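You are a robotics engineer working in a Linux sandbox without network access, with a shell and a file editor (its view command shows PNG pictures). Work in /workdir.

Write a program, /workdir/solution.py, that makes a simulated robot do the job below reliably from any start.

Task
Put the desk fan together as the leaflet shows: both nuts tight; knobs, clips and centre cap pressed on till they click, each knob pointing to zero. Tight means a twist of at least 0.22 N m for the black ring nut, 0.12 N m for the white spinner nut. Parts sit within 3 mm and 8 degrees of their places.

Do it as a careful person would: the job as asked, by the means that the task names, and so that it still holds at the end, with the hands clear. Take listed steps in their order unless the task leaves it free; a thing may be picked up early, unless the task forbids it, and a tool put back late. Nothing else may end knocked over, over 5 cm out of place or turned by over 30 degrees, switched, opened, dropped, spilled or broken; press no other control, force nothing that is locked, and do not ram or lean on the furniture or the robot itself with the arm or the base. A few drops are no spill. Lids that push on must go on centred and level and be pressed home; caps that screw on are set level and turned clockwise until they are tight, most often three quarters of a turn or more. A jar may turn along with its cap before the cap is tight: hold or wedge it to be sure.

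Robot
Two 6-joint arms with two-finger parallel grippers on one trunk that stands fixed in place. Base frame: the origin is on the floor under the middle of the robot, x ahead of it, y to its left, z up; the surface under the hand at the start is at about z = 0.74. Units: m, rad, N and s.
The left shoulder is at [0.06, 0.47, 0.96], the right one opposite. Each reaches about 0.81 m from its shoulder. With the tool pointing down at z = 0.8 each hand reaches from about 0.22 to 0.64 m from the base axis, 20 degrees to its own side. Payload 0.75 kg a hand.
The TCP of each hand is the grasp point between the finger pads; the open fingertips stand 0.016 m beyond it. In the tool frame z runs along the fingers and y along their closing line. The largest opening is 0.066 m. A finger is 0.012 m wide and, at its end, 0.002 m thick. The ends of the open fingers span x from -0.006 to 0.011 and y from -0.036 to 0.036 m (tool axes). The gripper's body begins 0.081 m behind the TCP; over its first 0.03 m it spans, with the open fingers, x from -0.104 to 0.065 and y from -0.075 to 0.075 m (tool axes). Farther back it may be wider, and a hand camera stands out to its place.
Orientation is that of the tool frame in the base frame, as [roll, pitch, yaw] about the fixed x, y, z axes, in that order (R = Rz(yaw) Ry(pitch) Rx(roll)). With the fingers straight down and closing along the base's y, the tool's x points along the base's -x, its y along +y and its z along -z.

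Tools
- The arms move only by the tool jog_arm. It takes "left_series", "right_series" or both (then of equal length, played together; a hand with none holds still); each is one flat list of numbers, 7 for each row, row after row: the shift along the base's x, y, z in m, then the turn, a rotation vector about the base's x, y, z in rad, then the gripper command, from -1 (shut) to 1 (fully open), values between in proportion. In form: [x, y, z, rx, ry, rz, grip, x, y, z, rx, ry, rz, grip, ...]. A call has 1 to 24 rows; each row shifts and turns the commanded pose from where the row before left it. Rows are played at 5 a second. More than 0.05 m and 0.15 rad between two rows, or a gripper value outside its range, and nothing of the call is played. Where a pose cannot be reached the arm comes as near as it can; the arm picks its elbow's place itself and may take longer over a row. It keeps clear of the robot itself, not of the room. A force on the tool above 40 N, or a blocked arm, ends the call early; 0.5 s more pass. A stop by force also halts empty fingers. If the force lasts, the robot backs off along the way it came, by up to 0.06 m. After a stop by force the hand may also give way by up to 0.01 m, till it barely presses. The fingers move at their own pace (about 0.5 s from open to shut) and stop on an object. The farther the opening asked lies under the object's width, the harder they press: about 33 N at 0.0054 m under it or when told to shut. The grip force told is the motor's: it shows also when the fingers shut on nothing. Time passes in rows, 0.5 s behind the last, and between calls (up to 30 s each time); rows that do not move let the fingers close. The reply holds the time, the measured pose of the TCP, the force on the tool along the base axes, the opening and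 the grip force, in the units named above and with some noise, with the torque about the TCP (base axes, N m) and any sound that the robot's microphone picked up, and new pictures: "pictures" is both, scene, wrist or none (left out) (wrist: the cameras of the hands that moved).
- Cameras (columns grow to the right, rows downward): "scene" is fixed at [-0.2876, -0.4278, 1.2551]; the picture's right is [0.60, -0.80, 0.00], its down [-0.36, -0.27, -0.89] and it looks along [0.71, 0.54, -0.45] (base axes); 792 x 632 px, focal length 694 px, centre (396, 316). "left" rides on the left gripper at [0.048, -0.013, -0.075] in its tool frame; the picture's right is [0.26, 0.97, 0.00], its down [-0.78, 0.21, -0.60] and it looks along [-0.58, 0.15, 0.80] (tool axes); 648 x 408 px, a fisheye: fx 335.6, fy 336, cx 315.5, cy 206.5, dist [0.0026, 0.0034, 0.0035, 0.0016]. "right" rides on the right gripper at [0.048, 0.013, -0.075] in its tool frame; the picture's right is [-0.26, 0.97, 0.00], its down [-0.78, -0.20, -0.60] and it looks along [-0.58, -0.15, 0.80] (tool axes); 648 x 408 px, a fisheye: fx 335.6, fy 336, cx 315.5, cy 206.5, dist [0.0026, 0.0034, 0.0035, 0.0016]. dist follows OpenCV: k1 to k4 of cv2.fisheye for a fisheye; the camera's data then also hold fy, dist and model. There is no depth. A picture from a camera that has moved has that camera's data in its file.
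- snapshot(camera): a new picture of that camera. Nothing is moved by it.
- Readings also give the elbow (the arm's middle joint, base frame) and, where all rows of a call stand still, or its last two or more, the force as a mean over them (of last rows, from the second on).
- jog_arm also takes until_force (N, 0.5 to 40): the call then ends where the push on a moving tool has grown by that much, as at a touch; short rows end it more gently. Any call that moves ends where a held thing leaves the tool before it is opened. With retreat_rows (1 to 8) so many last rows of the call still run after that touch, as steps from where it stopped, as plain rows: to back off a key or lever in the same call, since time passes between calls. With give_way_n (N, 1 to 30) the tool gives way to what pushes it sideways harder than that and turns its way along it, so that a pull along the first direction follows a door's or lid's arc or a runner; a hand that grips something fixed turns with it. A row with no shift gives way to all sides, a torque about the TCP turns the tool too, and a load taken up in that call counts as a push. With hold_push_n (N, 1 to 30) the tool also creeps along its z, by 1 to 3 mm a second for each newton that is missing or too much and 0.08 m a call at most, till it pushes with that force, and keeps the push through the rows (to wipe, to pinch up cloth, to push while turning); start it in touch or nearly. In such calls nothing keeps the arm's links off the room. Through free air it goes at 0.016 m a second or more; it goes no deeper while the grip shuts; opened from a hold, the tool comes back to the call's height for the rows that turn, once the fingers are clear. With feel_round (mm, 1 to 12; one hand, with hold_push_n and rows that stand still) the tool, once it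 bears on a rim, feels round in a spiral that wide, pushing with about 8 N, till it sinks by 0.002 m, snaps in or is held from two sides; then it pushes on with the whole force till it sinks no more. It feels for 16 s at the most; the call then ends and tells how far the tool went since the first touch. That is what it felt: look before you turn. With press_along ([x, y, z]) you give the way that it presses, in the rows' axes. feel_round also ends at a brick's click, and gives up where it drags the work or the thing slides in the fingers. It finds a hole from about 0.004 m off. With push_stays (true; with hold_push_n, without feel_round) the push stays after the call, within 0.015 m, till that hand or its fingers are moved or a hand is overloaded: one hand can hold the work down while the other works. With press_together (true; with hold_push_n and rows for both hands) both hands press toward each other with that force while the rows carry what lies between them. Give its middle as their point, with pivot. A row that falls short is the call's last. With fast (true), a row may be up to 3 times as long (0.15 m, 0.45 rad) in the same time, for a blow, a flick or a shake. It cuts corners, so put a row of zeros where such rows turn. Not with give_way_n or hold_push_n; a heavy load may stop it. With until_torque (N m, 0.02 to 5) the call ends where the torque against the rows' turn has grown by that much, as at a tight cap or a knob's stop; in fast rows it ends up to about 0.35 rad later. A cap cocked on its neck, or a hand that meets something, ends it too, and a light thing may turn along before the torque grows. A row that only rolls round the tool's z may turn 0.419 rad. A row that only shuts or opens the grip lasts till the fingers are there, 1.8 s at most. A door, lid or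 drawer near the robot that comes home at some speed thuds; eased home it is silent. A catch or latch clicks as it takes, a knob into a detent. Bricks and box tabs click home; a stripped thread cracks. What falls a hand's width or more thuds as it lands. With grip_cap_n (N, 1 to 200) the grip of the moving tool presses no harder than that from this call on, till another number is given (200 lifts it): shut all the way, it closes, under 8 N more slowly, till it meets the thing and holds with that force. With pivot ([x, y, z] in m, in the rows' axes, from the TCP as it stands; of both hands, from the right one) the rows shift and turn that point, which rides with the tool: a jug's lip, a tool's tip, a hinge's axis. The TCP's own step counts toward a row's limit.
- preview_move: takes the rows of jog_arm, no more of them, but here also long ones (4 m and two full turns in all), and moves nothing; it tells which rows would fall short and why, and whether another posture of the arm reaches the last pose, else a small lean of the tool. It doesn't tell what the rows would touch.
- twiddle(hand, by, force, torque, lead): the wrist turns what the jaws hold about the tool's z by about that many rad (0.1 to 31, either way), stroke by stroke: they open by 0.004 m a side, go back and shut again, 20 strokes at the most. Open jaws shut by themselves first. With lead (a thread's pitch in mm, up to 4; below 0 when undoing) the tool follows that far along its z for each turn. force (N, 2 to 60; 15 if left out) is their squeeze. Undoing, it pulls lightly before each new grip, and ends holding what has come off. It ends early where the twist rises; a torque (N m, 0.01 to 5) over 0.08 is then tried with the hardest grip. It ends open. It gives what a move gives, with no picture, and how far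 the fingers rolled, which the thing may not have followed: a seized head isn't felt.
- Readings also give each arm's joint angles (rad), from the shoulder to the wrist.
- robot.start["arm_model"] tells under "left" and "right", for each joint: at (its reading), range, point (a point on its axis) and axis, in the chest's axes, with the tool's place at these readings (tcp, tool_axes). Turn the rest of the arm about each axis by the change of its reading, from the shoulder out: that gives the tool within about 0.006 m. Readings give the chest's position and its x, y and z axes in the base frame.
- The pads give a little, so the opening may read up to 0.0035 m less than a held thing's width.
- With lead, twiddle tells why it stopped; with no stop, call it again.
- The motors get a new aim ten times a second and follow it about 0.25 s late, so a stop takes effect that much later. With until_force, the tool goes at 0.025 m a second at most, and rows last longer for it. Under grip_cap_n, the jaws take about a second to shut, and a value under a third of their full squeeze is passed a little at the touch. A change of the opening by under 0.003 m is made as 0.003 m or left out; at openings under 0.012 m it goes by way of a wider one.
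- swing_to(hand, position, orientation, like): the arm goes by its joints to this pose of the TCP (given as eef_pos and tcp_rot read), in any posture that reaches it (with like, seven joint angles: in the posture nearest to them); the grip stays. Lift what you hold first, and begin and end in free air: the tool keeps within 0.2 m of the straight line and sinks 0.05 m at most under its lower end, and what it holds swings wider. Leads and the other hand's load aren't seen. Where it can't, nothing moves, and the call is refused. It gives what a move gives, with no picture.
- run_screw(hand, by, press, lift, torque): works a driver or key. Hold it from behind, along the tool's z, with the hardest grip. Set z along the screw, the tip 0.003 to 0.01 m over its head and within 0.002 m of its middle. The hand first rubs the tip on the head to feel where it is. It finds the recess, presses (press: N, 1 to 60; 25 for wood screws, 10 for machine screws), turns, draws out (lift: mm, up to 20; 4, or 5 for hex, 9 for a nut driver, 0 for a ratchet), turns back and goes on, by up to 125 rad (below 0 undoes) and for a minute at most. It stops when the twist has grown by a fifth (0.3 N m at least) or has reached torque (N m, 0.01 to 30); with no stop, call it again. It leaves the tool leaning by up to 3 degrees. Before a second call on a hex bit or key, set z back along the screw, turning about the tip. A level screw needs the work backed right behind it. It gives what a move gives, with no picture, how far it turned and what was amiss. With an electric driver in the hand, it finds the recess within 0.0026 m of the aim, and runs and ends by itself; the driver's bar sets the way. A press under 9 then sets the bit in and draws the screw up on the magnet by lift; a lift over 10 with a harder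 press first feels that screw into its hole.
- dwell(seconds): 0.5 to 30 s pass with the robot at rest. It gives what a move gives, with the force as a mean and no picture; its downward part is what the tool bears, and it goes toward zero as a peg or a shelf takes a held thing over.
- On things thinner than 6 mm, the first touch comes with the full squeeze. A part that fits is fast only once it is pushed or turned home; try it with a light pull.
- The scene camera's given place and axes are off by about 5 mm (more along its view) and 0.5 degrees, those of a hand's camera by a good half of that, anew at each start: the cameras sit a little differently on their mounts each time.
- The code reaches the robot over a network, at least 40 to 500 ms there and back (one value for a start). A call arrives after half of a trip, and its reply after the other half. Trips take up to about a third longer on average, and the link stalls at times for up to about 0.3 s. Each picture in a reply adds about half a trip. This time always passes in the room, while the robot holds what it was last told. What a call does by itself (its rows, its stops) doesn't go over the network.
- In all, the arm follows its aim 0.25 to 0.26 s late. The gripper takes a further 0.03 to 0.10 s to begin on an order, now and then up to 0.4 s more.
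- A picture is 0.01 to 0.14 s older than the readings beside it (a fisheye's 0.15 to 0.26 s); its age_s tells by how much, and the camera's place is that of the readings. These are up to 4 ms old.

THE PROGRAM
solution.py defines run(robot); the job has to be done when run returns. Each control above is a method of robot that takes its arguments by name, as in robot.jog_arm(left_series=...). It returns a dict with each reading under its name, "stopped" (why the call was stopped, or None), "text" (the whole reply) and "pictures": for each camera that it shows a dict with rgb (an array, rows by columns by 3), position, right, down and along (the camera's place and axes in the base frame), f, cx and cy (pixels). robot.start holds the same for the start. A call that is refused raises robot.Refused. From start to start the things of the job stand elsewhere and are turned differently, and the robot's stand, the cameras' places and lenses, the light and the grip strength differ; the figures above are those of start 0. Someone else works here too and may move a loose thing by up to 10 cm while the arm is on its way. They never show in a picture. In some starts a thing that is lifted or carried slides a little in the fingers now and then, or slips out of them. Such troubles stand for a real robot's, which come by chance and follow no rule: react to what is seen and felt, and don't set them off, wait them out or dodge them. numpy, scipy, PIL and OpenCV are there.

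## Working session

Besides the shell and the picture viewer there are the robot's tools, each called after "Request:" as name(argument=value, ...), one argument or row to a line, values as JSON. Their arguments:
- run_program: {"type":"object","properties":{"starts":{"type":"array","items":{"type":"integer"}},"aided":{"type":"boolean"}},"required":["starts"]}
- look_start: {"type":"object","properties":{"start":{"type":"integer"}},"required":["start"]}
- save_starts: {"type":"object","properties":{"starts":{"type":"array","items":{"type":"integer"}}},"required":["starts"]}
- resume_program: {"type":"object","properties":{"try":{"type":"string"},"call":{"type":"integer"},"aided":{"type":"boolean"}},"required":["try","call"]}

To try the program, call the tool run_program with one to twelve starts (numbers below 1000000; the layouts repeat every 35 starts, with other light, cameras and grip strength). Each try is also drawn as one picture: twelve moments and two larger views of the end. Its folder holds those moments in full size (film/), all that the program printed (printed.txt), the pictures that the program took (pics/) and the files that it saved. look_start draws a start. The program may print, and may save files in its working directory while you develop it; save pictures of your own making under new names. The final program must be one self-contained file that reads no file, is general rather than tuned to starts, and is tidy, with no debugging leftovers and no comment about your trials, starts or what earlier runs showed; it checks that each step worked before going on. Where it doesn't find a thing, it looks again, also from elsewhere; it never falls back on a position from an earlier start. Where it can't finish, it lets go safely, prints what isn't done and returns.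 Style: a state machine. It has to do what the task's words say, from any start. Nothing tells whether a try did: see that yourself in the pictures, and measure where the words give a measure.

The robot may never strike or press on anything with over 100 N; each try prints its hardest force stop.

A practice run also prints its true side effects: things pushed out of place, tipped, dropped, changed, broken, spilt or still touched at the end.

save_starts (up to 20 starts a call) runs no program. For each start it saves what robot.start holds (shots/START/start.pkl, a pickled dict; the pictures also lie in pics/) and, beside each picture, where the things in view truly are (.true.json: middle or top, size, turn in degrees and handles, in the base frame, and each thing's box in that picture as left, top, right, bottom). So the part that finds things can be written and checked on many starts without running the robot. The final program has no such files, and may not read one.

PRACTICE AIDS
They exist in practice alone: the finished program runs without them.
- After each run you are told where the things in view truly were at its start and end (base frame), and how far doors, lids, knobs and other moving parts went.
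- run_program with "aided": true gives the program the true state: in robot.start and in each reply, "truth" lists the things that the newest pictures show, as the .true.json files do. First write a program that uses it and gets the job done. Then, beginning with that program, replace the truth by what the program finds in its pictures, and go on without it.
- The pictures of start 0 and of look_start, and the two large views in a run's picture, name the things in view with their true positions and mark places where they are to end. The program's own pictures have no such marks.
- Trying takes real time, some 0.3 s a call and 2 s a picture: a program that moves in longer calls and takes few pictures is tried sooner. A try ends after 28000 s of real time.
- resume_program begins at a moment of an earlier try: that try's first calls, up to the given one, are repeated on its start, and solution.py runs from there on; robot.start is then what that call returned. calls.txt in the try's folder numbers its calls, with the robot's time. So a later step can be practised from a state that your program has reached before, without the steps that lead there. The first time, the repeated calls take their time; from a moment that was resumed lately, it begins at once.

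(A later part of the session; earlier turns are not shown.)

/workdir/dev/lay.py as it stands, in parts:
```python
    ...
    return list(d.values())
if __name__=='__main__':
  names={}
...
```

View /workdir/view/a.png

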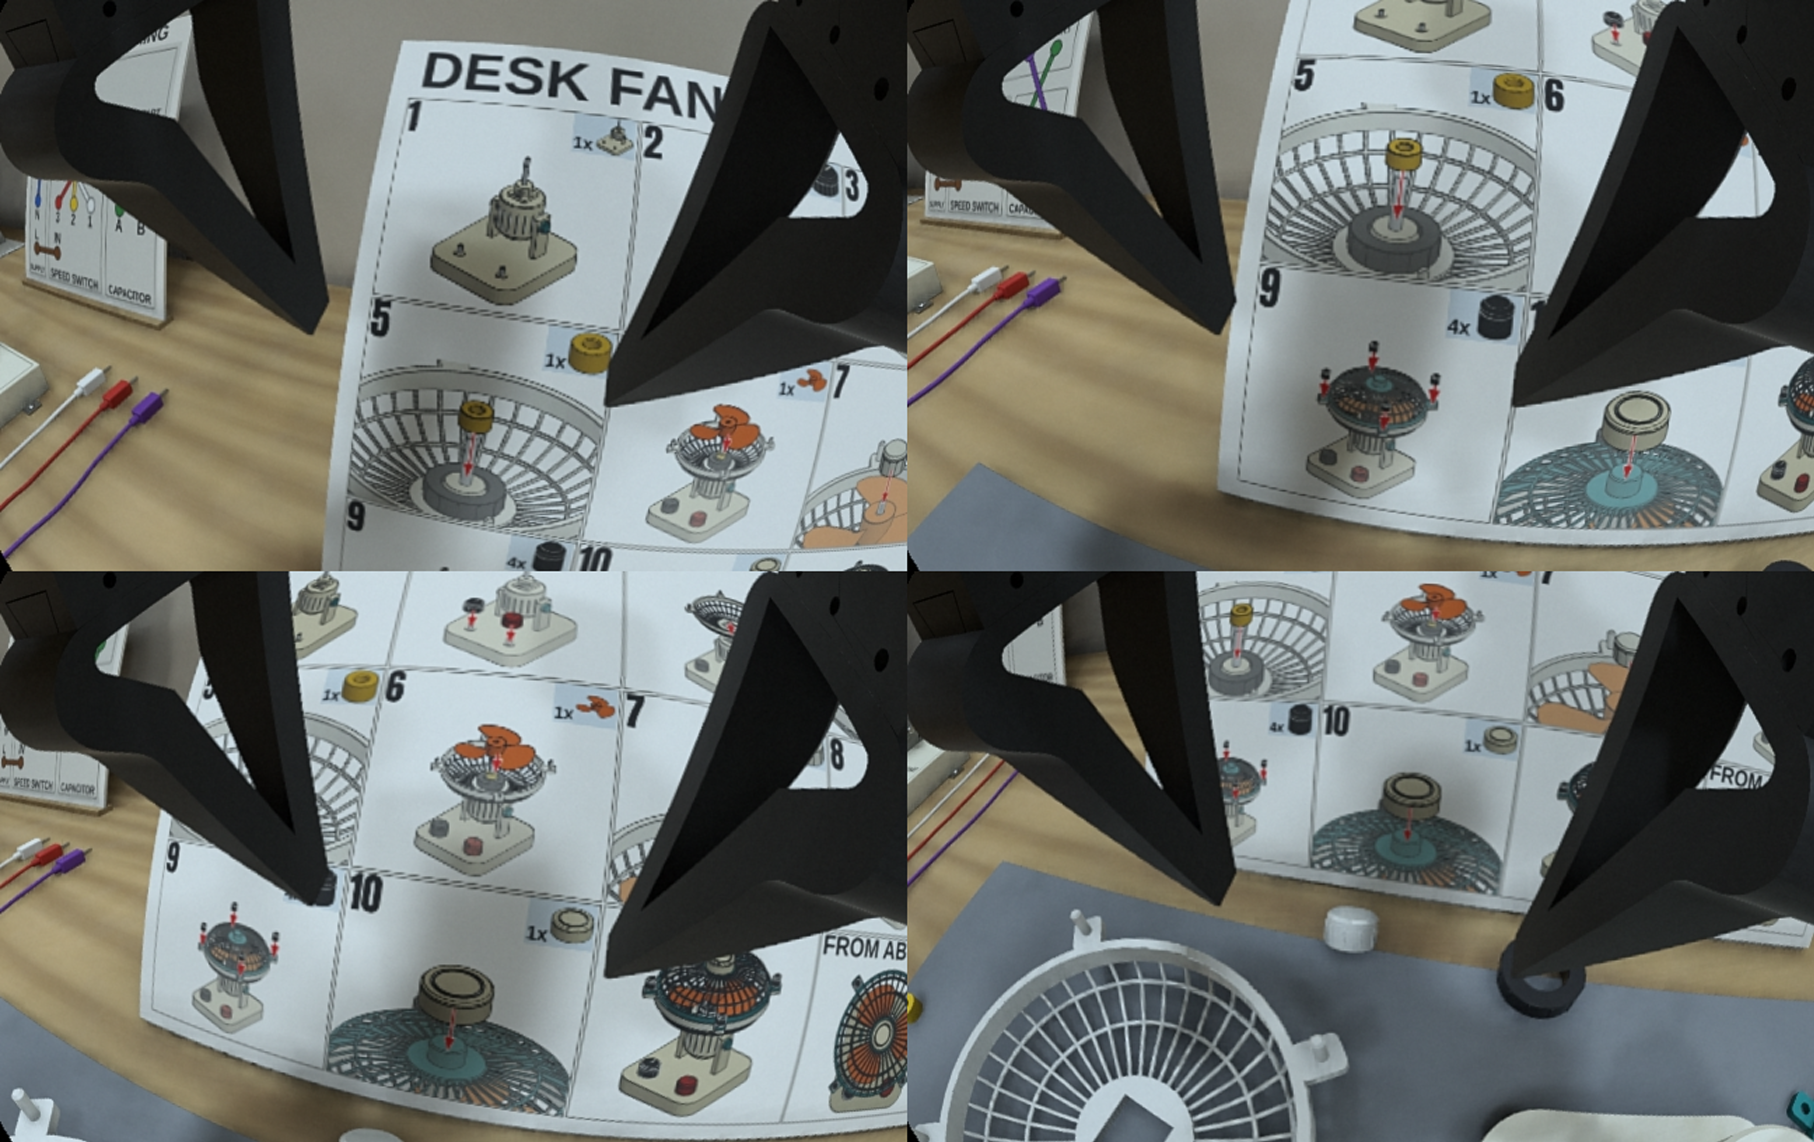

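```bash
cd /workdir; cat > dev/base.py <<'E'
import numpy as np, pickle, time, os, cv2
from scipy.spatial.transform import Rotation as Rot
def Rx(a): return Rot.from_euler('x',a).as_matrix()
def Ry(a): return Rot.from_euler('y',a).as_matrix()
def Rz(a): return Rot.from_euler('z',a).as_matrix()
DOWN=np.diag([-1.,1,-1])
SIDE={'left':1,'right':-1}
def shoulder(h): return np.array([0.06,0.47*SIDE[h],0.96])
def rot(r,h): return Rot.from_euler('xyz',r[h+'_tcp_rot']).as_matrix()
def pos(r,h): return np.array(r[h+'_eef_pos'])
def eul(R): return [float(a) for a in Rot.from_matrix(R).as_euler('xyz')]
def reach(h,p,R): return np.linalg.norm(p-R[:,2]*0.2-shoulder(h))
def campos(h): return np.array([0.048,-0.013*SIDE[h],-0.075])
class Rec:
    """records every call"""
    def __init__(s,robot):
        s.robot=robot; s.start=robot.start; s.Refused=robot.Refused; s.n=0; s.t0=time.time()
        s.f=open('rec.pkl','wb'); s.tag=''
        pickle.dump(('start',{},robot.start,''),s.f)
    def __getattr__(s,name):
        def call(**kw):
            t=time.time()
            r=getattr(s.robot,name)(**kw)
            s.n+=1; r['_real']=time.time()-t
            pickle.dump((name,kw,r,s.tag),s.f); s.f.flush()
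            return r
        return call
def load(run):
    out=[]
    with open(os.path.join(run,'rec.pkl'),'rb') as f:
        while True:
            try: out.append(pickle.load(f))
            except EOFError: return out
def view_pose(h,target,dist,az,tilt,look=(-0.45,0.0,0.89)):
    R=Rz(az)@Ry(-tilt)@DOWN
    l=np.array(look,float); l[1]=0.14*SIDE[h]; l/=np.linalg.norm(l)
    return np.array(target)-R@(l*dist+campos(h)),R
E
cat > solution.py <<'E'
import sys; sys.path.insert(0,'/workdir/dev')
from base import *
import json
def run(robot):
    robot=Rec(robot)
    T={t['name']:t for t in robot.start['truth']} if isinstance(robot.start['truth'],list) else robot.start['truth']
    print(T.keys())
    st=np.array(T['desk fan stand']['centre'])
    def shot(h,p,R,tag):
        if reach(h,p,R)>0.6: print('far',tag); return
        try:
            robot.tag=tag
            robot.swing_to(hand=h,position=list(p),orientation=eul(R))
            robot.dwell(seconds=0.5)
            r=robot.snapshot(camera=h); print(robot.n,tag,r['_real'])
        except robot.Refused as e: print('refused',tag,p,e)
    if st[1]<-0.1:
        h='right'
        for y in (-0.17,-0.27):
          for z in (0.95,0.87,0.8):
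            x=0.665+(z-0.74)*0.125/0.265
            shot(h,*view_pose(h,[x,y,z],0.19,0.1,0.45 if z>0.85 else 0.2,(-0.7,0,0.7)),f'leaf{y}{z}')
        return
    h='left'
    robot.swing_to(hand='right',position=[0.3,-0.35,1.05],orientation=eul(DOWN))
    for az in (-2.4,-1.6,-0.8,0,0.8,1.6):
        shot(h,*view_pose(h,[st[0],st[1],0.80],0.24,az,0.0,(-0.3,0,0.95)),f'stand{az}')
    for az in (-1.4,-0.8,-0.2):
        shot(h,*view_pose(h,[st[0],st[1],0.87],0.14,az,0.5,(-0.3,0,0.95)),f'top{az}')
    shot(h,*view_pose(h,[st[0]+0.01,st[1],0.89],0.13,-0.8,-0.3,(-0.3,0,0.95)),f'topdown')
    for az in (-0.5,0,0.5):
        shot(h,*view_pose(h,[st[0]-0.045,st[1],0.775],0.15,az,-0.15,(-0.3,0,0.95)),f'shafts{az}')
    robot.jog_arm(left_series=[0,0,0.04,0,0,0,1]*4)
    for n,t in T.items():
        c=np.array(t['centre'])
        if n in('desk fan stand','grey work board','leaflet'): continue
        hh='left' if c[1]>0 else 'right'
        if hh!=h:
            r=robot.jog_arm(**{h+'_series':[0,0.04*SIDE[h],0.03,0,0,0,1]*5}); h=hh
        big=t['size'][0]>0.1
        az=np.arctan2(c[1]-shoulder(h)[1],c[0]-0.06)
        p,R=view_pose(h,c,0.2 if big else 0.125,az,0,(-0.3,0,0.95))
        robot.swing_to(hand=h,position=list(p+[0,0,0.12]),orientation=eul(R))
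        shot(h,p+[0,0,0.01],R,n)
        robot.jog_arm(**{h+'_series':[0,0,0.04,0,0,0,1]*3})
E
```

```text
(no output)
```

Request:
run_program(
  starts=[2,16],
  aided=true,
)

```text
start 2: the program ran to its end; ended at 12 s after 15 calls; force stops 0; side effects: none; picture: runs/005_start2/film.png
truly, at the start (base frame, m): desk fan stand middle [0.485, -0.15, 0.82], turned -90.0 degrees; small white guard middle [0.547, 0.026, 0.772], turned 72.0 degrees; hub spacer middle [0.278, 0.049, 0.752], turned 96.0 degrees; small orange propeller middle [0.62, 0.248, 0.757], turned 106.0 degrees; small teal guard middle [0.56, -0.32, 0.77], turned 88.0 degrees; black speed knob middle [0.305, -0.277, 0.756], turned 155.0 degrees; red timer knob middle [0.379, 0.038, 0.756], turned -97.0 degrees; black ring nut middle [0.31, 0.199, 0.753], turned -67.0 degrees; white spinner nut middle [0.436, 0.176, 0.755], turned 178.0 degrees; rim clip middle [0.279, -0.015, 0.754], turned -60.0 degrees; rim clip middle [0.312, -0.55, 0.746], turned 7.0 degrees; rim clip middle [0.459, -0.295, 0.754], turned -133.0 degrees; rim clip middle [0.292, -0.17, 0.754], turned -173.0 degrees; centre cap middle [0.288, -0.367, 0.755], turned -128.0 degrees; grey work board middle [0.452, -0.15, 0.744], turned -90.0 degrees; purple plug middle [0.543, 0.341, 0.746], turned 90.0 degrees
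truly, at the end (base frame, m): desk fan stand middle [0.485, -0.15, 0.82], turned -90.0 degrees; small white guard middle [0.547, 0.026, 0.772], turned 72.0 degrees; hub spacer middle [0.278, 0.049, 0.752], turned 96.0 degrees; small orange propeller middle [0.62, 0.248, 0.757], turned 106.0 degrees; small teal guard middle [0.56, -0.32, 0.77], turned 88.0 degrees; black speed knob middle [0.305, -0.277, 0.756], turned 155.0 degrees; red timer knob middle [0.379, 0.038, 0.756], turned -97.0 degrees; black ring nut middle [0.31, 0.199, 0.753], turned -67.0 degrees; white spinner nut middle [0.436, 0.176, 0.755], turned 178.0 degrees; rim clip middle [0.279, -0.015, 0.754], turned -60.0 degrees; rim clip middle [0.459, -0.295, 0.754], turned -133.0 degrees; rim clip middle [0.292, -0.17, 0.754], turned -173.0 degrees; centre cap middle [0.288, -0.367, 0.755], turned -128.0 degrees; leaflet middle [0.766, -0.188, 0.873], turned -87.0 degrees; grey work board middle [0.452, -0.15, 0.744], turned -90.0 degrees; purple plug middle [0.543, 0.341, 0.746], turned 90.0 degrees
dict_keys(['desk fan stand', 'small white guard', 'hub spacer', 'small orange propeller', 'small teal guard', 'black speed knob', 'red timer knob', 'black ring nut', 'white spinner nut', 'rim clip', 'centre cap', 'grey work board', 'purple plug'])
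far leaf-0.170.95
3 leaf-0.170.87 0.8057541847229004
6 leaf-0.170.8 0.7526180744171143
9 leaf-0.270.95 0.6141347885131836
12 leaf-0.270.87 0.6743004322052002
15 leaf-0.270.8 0.7761058807373047

start 16: the program crashed; ended at 94 s after 68 calls; force stops 1, the hardest at 56 N; side effects: none; picture: runs/005_start16/film.png
truly, at the start (base frame, m): desk fan stand middle [0.383, 0.113, 0.82], turned -83.0 degrees; small white guard middle [0.567, 0.243, 0.772], turned 100.0 degrees; hub spacer middle [0.438, 0.352, 0.752], turned 19.0 degrees; small orange propeller middle [0.316, 0.279, 0.758], turned -99.0 degrees; small teal guard middle [0.552, -0.215, 0.77], turned -104.0 degrees; black speed knob middle [0.296, -0.194, 0.756], turned 180.0 degrees; red timer knob middle [0.507, -0.079, 0.756], turned 103.0 degrees; black ring nut middle [0.638, 0.43, 0.751], turned -84.0 degrees; white spinner nut middle [0.308, 0.429, 0.755], turned -144.0 degrees; rim clip middle [0.43, -0.24, 0.754], turned 139.0 degrees; rim clip middle [0.587, 0.08, 0.754], turned -156.0 degrees; rim clip middle [0.425, -0.124, 0.754], turned -3.0 degrees; rim clip middle [0.394, -0.207, 0.754], turned -175.0 degrees; centre cap middle [0.271, -0.245, 0.753], turned 24.0 degrees; grey work board middle [0.452, 0.05, 0.744], turned -90.0 degrees
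truly, at the end (base frame, m): desk fan stand middle [0.383, 0.113, 0.82], turned -83.0 degrees; small white guard middle [0.567, 0.243, 0.772], turned 100.0 degrees; hub spacer middle [0.438, 0.352, 0.752], turned 19.0 degrees; small orange propeller middle [0.316, 0.279, 0.758], turned -99.0 degrees; small teal guard middle [0.552, -0.215, 0.77], turned -104.0 degrees; black speed knob middle [0.296, -0.194, 0.756], turned 180.0 degrees; red timer knob middle [0.507, -0.079, 0.756], turned 103.0 degrees; black ring nut middle [0.638, 0.43, 0.751], turned -84.0 degrees; white spinner nut middle [0.308, 0.429, 0.755], turned -144.0 degrees; rim clip middle [0.43, -0.24, 0.754], turned 139.0 degrees; rim clip middle [0.587, 0.08, 0.754], turned -156.0 degrees; rim clip middle [0.425, -0.124, 0.754], turned -3.0 degrees; rim clip middle [0.394, -0.207, 0.754], turned -175.0 degrees; centre cap middle [0.271, -0.245, 0.753], turned 24.0 degrees; grey work board middle [0.452, 0.05, 0.744], turned -90.0 degrees
dict_keys(['desk fan stand', 'small white guard', 'hub spacer', 'small orange propeller', 'small teal guard', 'black speed knob', 'red timer knob', 'black ring nut', 'white spinner nut', 'rim clip', 'centre cap', 'grey work board'])
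4 stand-2.4 1.1444575786590576
7 stand-1.6 0.8139863014221191
10 stand-0.8 0.8109903335571289
13 stand0 1.010087013244629
16 stand0.8 0.816899299621582
19 stand1.6 0.8719997406005859
22 top-1.4 0.7741985321044922
25 top-0.8 0.8586044311523438
28 top-0.2 0.9890496730804443
31 topdown 0.8103859424591064
34 shafts-0.5 0.9031906127929688
37 shafts0 0.8914041519165039
40 shafts0.5 0.7526915073394775
45 small white guard 0.7699592113494873
50 hub spacer 0.8124165534973145
55 small orange propeller 0.7437489032745361
61 small teal guard 0.8109996318817139
66 black speed knob 0.7562541961669922
Traceback (most recent call last):
  File "solution.py", line 43, in run
    robot.swing_to(hand=h,position=list(p+[0,0,0.12]),orientation=eul(R))
    ~~~~~~~~~~~~~~^^^^^^^^^^^^^^^^^^^^^^^^^^^^^^^^^^^^^^^^^^^^^^^^^^^^^^^
  File "/workdir/dev/base.py", line 23, in call
    r=getattr(s.robot,name)(**kw)
Refused: it found no way there; nothing moved
```

```bash
cd /workdir; cat > dev/show.py <<'E'
import sys; sys.path.insert(0,'/workdir/dev')
from base import *
def pics(run):
    out=[]
    for i,(n,kw,r,tag) in enumerate(load(run)):
        for c,p in (r.get('pictures') or {}).items(): out.append((i,c,p,tag))
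    return out
def grid(ims,cols,fn,scale=1.0):
    h=max(i.shape[0] for i in ims); w=max(i.shape[1] for i in ims)
    ims=[np.pad(i,((0,h-i.shape[0]),(0,w-i.shape[1]),(0,0))) for i in ims]
    while len(ims)%cols: ims.append(ims[0]*0)
    g=np.vstack([np.hstack(ims[k:k+cols]) for k in range(0,len(ims),cols)])
    if scale!=1: g=cv2.resize(g,None,fx=scale,fy=scale,interpolation=cv2.INTER_CUBIC if scale>1 else cv2.INTER_AREA)
    cv2.imwrite(fn,g)
def lab(p,t,flip=False):
    im=p['rgb'][:,:,::-1]
    if flip: im=im[::-1,::-1]
    im=im.copy(); cv2.putText(im,t,(4,14),0,0.5,(0,255,255),1); return im
if __name__=='__main__':
    run=sys.argv[1]; sel=[int(a) for a in sys.argv[4:]]
    P=pics(run)
    grid([lab(p,f'{i} {t}',c!='scene') for i,c,p,t in P if i in sel],int(sys.argv[2]),'view/a.jpg',float(sys.argv[3]))
E
python3 dev/show.py runs/005_start2 2 1.3 3 6 9 12; cp view/a.jpg view/b.jpg; python3 dev/show.py runs/005_start16 3 1.0 4 7 10 13 16 19 22 25 28 31 34 37; python3 -c "
import sys; sys.path.insert(0,'dev')
from base import *
for i,(n,kw,r,tag) in enumerate(load('runs/005_start16')):
    if r['stopped']: print(i,n,tag,r['text'][:600])
"
```

```text
32 swing_to shafts-0.5 time_s: 44.8
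left_eef_pos: [0.3655, 0.0993, 0.8483]
left_tcp_rot: [3.129, -0.182, 2.614]
left_contact_force: [-3.7, 5.2, -2.0]
left_torque: [-0.19, -0.13, 0.04]
left_finger_gap: 0.0661
left_gripper_force: 0.0
left_joint angles: [0.862, 0.686, 0.0, 1.258, 0.049, 1.374, 0.318]
left_elbow: [0.2141, 0.2908, 1.1541]
right_eef_pos: [0.2993, -0.35, 1.0455]
right_tcp_rot: [-3.136, -0.014, 3.14]
right_contact_force: [1.9, -0.1, 0.9]
right_torque: [-0.03, 0.15, -0.01]
right_finger_gap: 0.0661
right_gripper_force: 0.0
right_joint angles: [0.463, -0.29, 0.0, 1.925, 0.002, 1.522, 0.464]
right_elbow: [0.033
```

View /workdir/view/b.jpg

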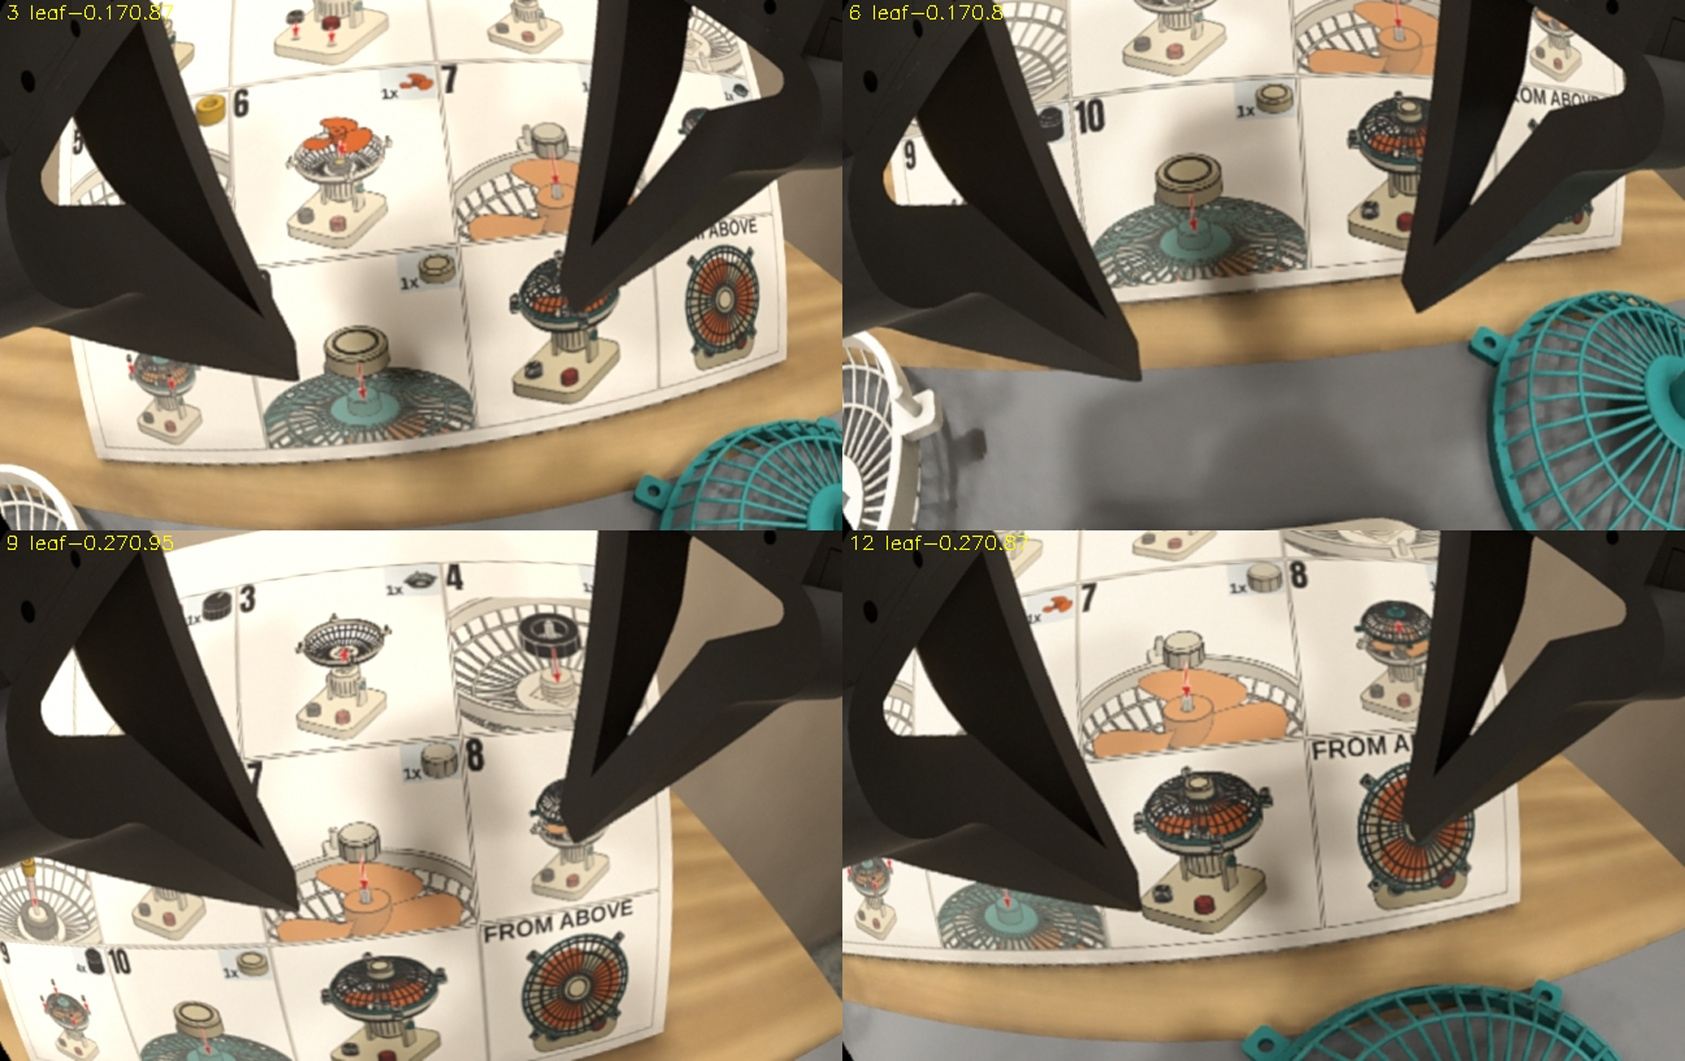

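View /workdir/view/a.jpg

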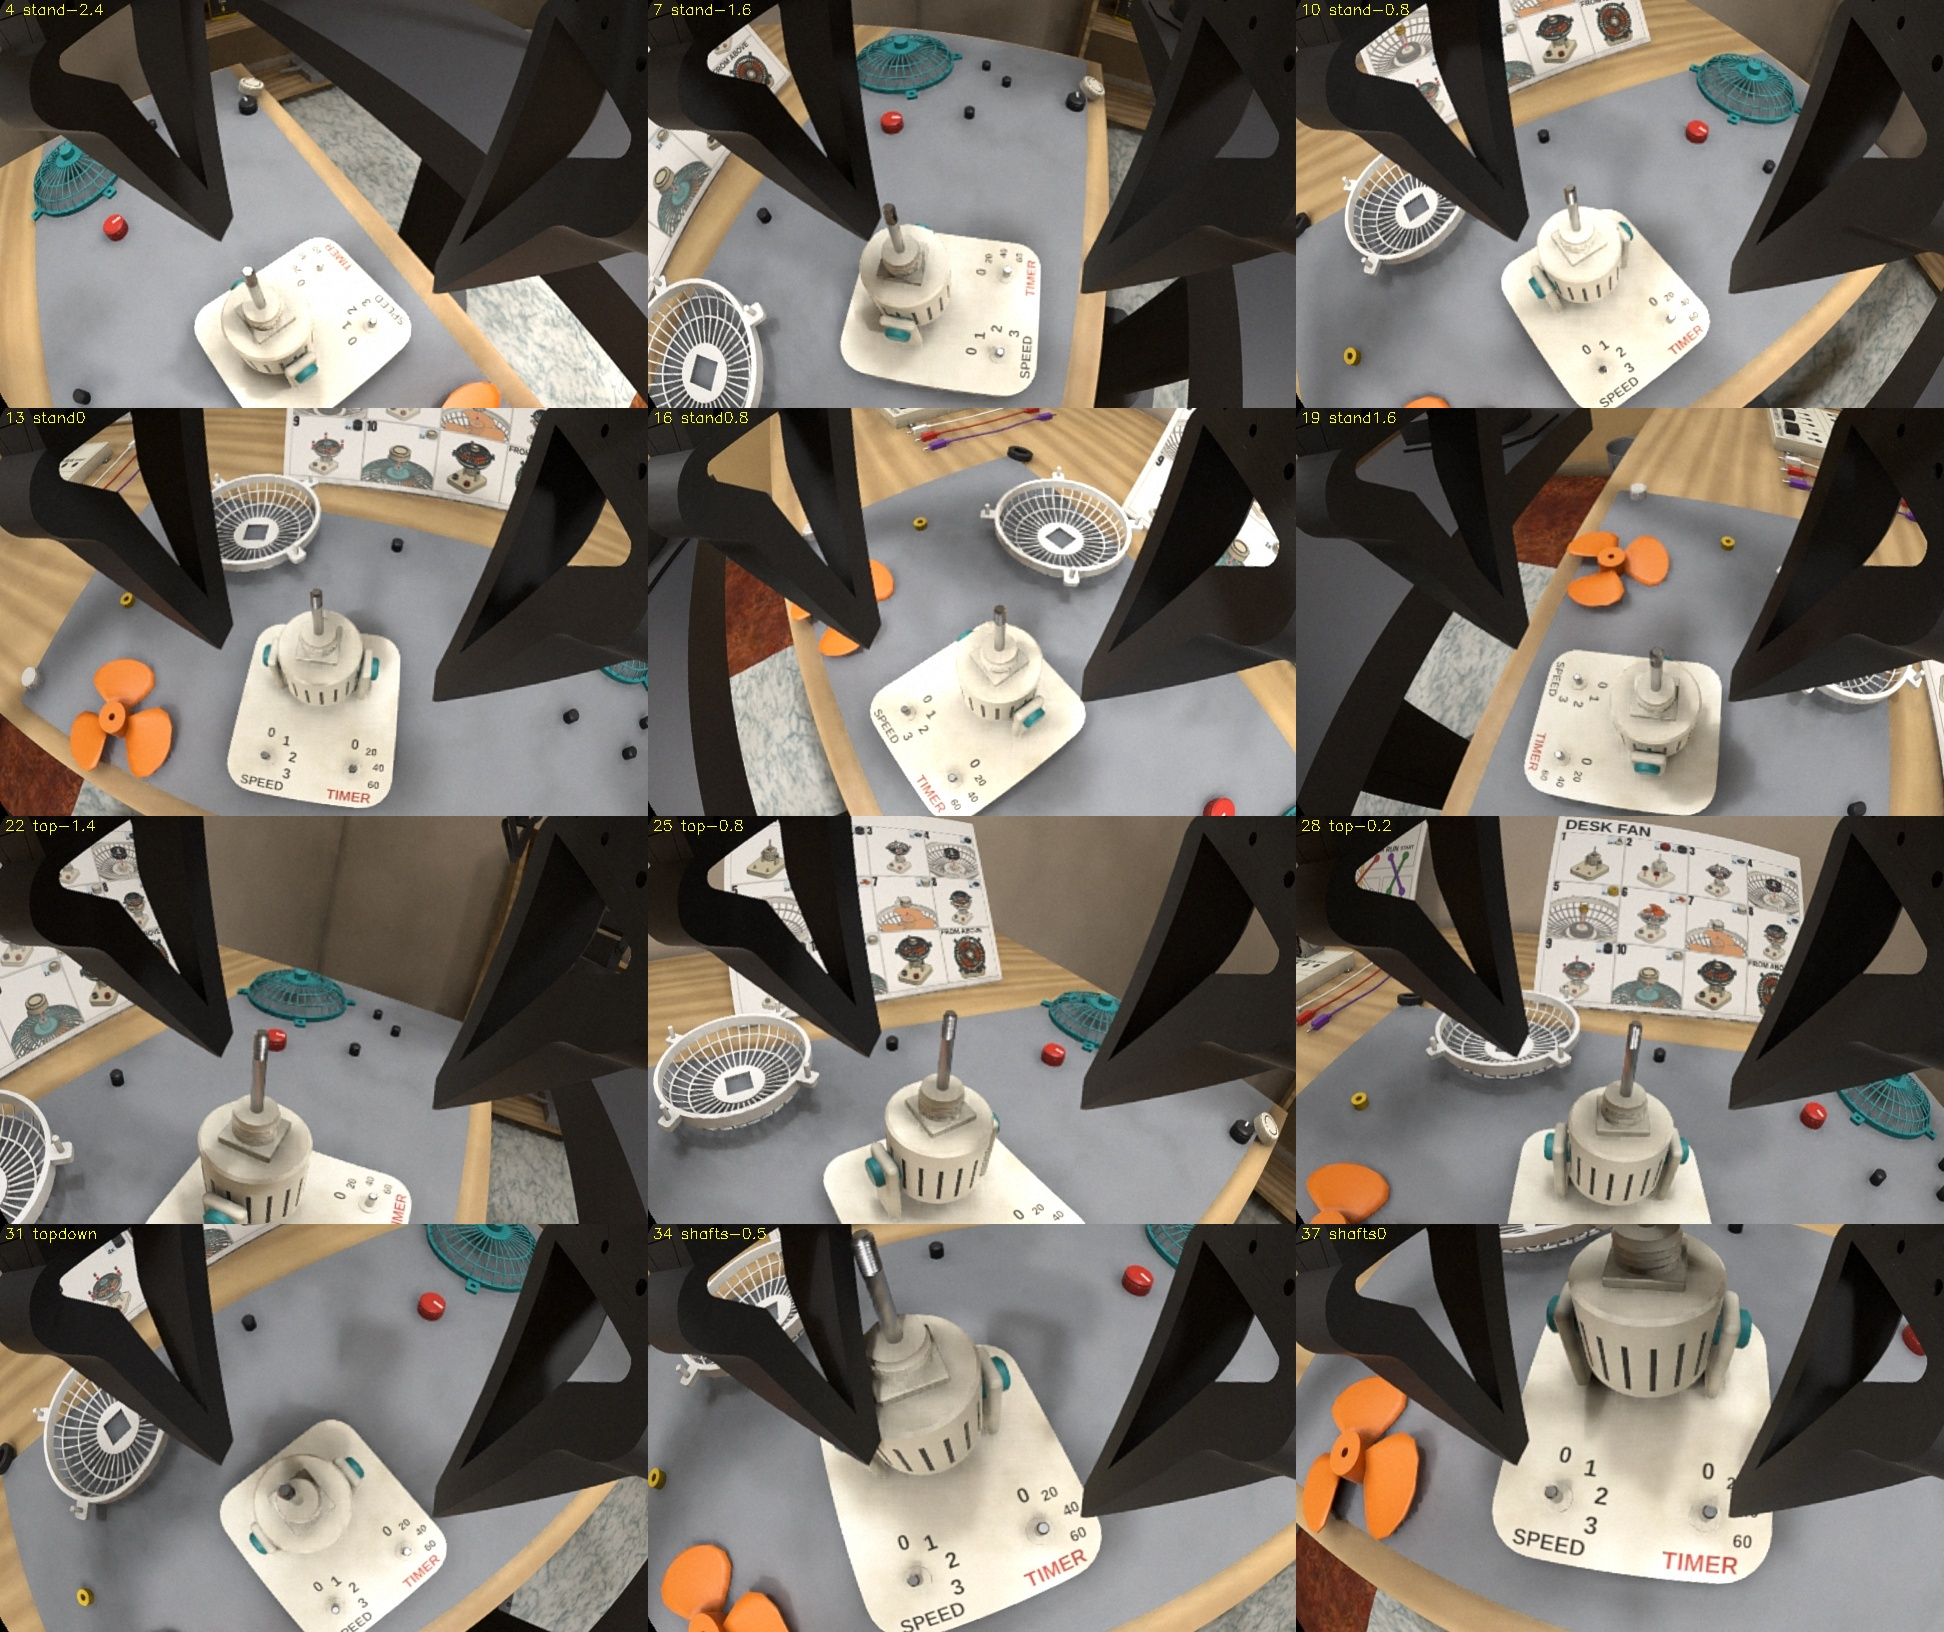

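```bash
cd /workdir; python3 dev/show.py runs/005_start16 3 1.0 40 45 50 55 61 66; python3 -c "
import sys; sys.path.insert(0,'dev')
from base import *
L=load('runs/005_start16')
for i,(n,kw,r,tag) in enumerate(L):
    if r['stopped']: print(i,n,tag,kw,r['text'][700:],r['stopped'],r.keys())
print([(n,round(r.get('_real',0),2)) for n,kw,r,tag in L[1:12]])
print(L[41][2]['text'][700:], L[41][2].keys())
"; ls -la --time-style=full-iso runs/005_start2 runs/005_start16
```

```text
32 swing_to shafts-0.5 {'hand': 'left', 'position': [np.float64(0.3458024539805108), np.float64(0.09976502054500043), np.float64(0.8404086288390611)], 'orientation': [3.141592653589793, -0.1499999999999999, 2.641592653589793]} , 0.0], [0.0, 0.0, 1.0]]
stops so far: 1, the hardest at 56 N
stopped (left hand): the force on the tool passed its limit at 56 N (the readings are from after the stop); the commanded pose is now the measured one stopped (left hand): the force on the tool passed its limit at 56 N (the readings are from after the stop); the commanded pose is now the measured one dict_keys(['stopped', 'text', 'time_s', 'left_eef_pos', 'left_tcp_rot', 'left_contact_force', 'left_torque', 'left_finger_gap', 'left_gripper_force', 'left_joint angles', 'left_elbow', 'right_eef_pos', 'right_tcp_rot', 'right_contact_force', 'right_torque', 'right_finger_gap', 'right_gripper_force', 'right_joint angles', 'right_elbow', 'chest position', 'chest axes', 'stops so far', 'stopped (left hand)', 'truth', 'pictures', '_real'])
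[('swing_to', 0.81), ('swing_to', 1.31), ('dwell', 0.63), ('snapshot', 1.14), ('swing_to', 0.87), ('dwell', 0.64), ('snapshot', 0.81), ('swing_to', 0.92), ('dwell', 0.77), ('snapshot', 0.81), ('swing_to', 0.91)]
.0001, -0.0001, 0.96]
chest axes: [[1.0, 0.0, 0.0], [0.0, 1.0, 0.0], [0.0, 0.0, 1.0]]
stops so far: 1, the hardest at 56 N dict_keys(['stopped', 'text', 'time_s', 'left_eef_pos', 'left_tcp_rot', 'left_contact_force', 'left_torque', 'left_finger_gap', 'left_gripper_force', 'left_joint angles', 'left_elbow', 'right_eef_pos', 'right_tcp_rot', 'right_contact_force', 'right_torque', 'right_finger_gap', 'right_gripper_force', 'right_joint angles', 'right_elbow', "left joints allow a turn about the tool's z of", 'chest position', 'chest axes', 'stops so far', 'truth', 'pictures', '_real'])
runs/005_start16:
total 18560
drwxr-xr-x 4 agent agent     4096 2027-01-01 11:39:44.336749988 +0000 .
drwxr-xr-x 6 agent agent     4096 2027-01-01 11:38:35.768747096 +0000 ..
-rw-r--r-- 1 agent agent     1197 1970-01-01 00:00:00.000000000 +0000 calls.txt
drwxr-xr-x 2 agent agent     4096 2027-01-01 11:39:44.268749985 +0000 film
-rw-r--r-- 1 agent agent  1355543 1970-01-01 00:00:00.000000000 +0000 film.png
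drwxr-xr-x 2 agent agent     4096 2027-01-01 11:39:34.006433271 +0000 pics
-rw-r--r-- 1 agent agent     1586 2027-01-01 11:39:34.972749593 +0000 printed.txt
-rw-r--r-- 1 agent agent 17619898 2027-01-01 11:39:34.764749584 +0000 rec.pkl
-rw-r--r-- 1 agent agent     2120 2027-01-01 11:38:35.787696250 +0000 solution.py

runs/005_start2:
total 8068
drwxr-xr-x 4 agent agent    4096 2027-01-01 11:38:51.720747769 +0000 .
drwxr-xr-x 6 agent agent    4096 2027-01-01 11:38:35.768747096 +0000 ..
-rw-r--r-- 1 agent agent     249 1970-01-01 00:00:00.000000000 +0000 calls.txt
drwxr-xr-x 2 agent agent    4096 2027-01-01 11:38:51.676747767 +0000 film
-rw-r--r-- 1 agent agent 1113050 1970-01-01 00:00:00.000000000 +0000 film.png
drwxr-xr-x 2 agent agent    4096 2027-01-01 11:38:47.416336857 +0000 pics
-rw-r--r-- 1 agent agent     441 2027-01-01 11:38:47.448747589 +0000 printed.txt
-rw-r--r-- 1 agent agent 7115140 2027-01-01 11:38:47.448747589 +0000 rec.pkl
-rw-r--r-- 1 agent agent    2120 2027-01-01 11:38:35.778459453 +0000 solution.py
```

View /workdir/view/a.jpg

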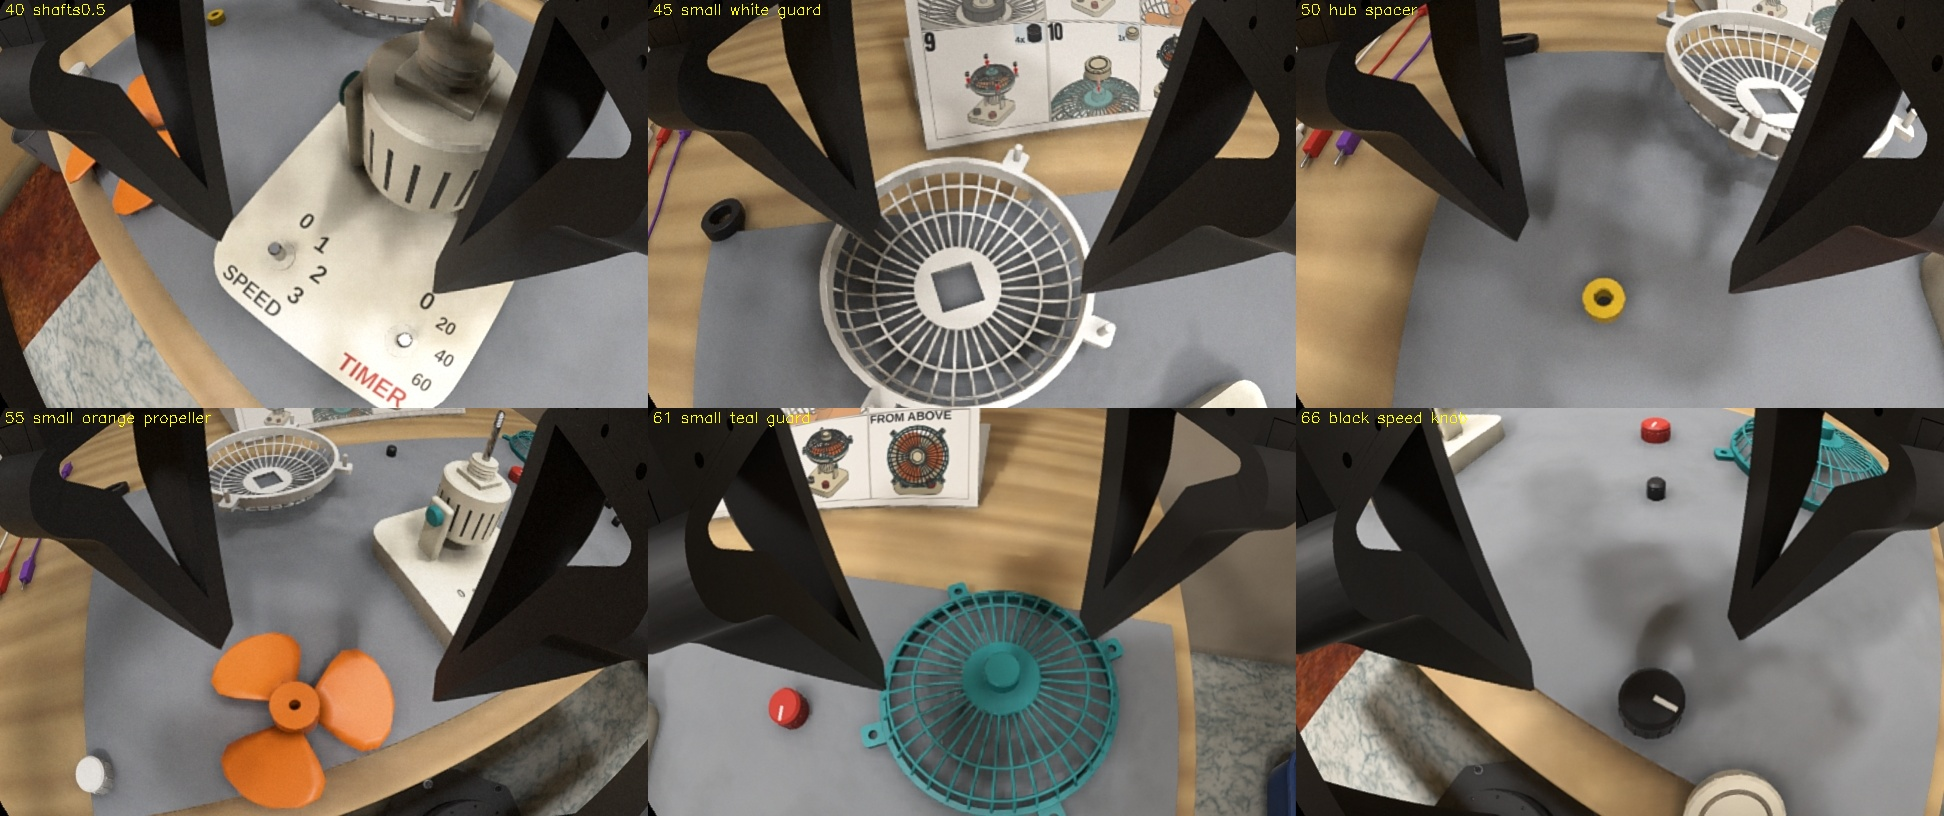

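```bash
cd /workdir; cat > dev/zoom.py <<'E'
import sys; sys.path.insert(0,'/workdir/dev')
from show import *
def zoom(p,x0,y0,w,h,s,flip=True,gamma=1.0):
    im=p['rgb'][:,:,::-1]
    if flip: im=im[::-1,::-1]
    im=im[y0:y0+h,x0:x0+w]
    if gamma!=1: im=(255*(im/255.)**gamma).astype(np.uint8)
    im=cv2.resize(im,None,fx=s,fy=s,interpolation=cv2.INTER_CUBIC)
    for x in range((x0+19)//20*20,x0+w,20):
        X=int((x-x0+.5)*s); cv2.line(im,(X,0),(X,6),(0,255,255)); cv2.putText(im,str(x),(X-10,17),0,0.35,(0,255,255))
    for y in range((y0+19)//20*20,y0+h,20):
        Y=int((y-y0+.5)*s); cv2.line(im,(0,Y),(6,Y),(0,255,255)); cv2.putText(im,str(y),(7,Y+4),0,0.35,(0,255,255))
    return im
E
python3 - <<'E'
import sys; sys.path.insert(0,'/workdir/dev')
from zoom import *
P={i:p for i,c,p,t in pics('runs/005_start16')}
grid([zoom(P[28],200,190,240,218,3.6),zoom(P[22],160,190,240,218,3.6),zoom(P[37],200,0,280,218,3.1),zoom(P[37],190,190,290,218,3)],2,'view/a.jpg')
E
```

```text
(no output)
```

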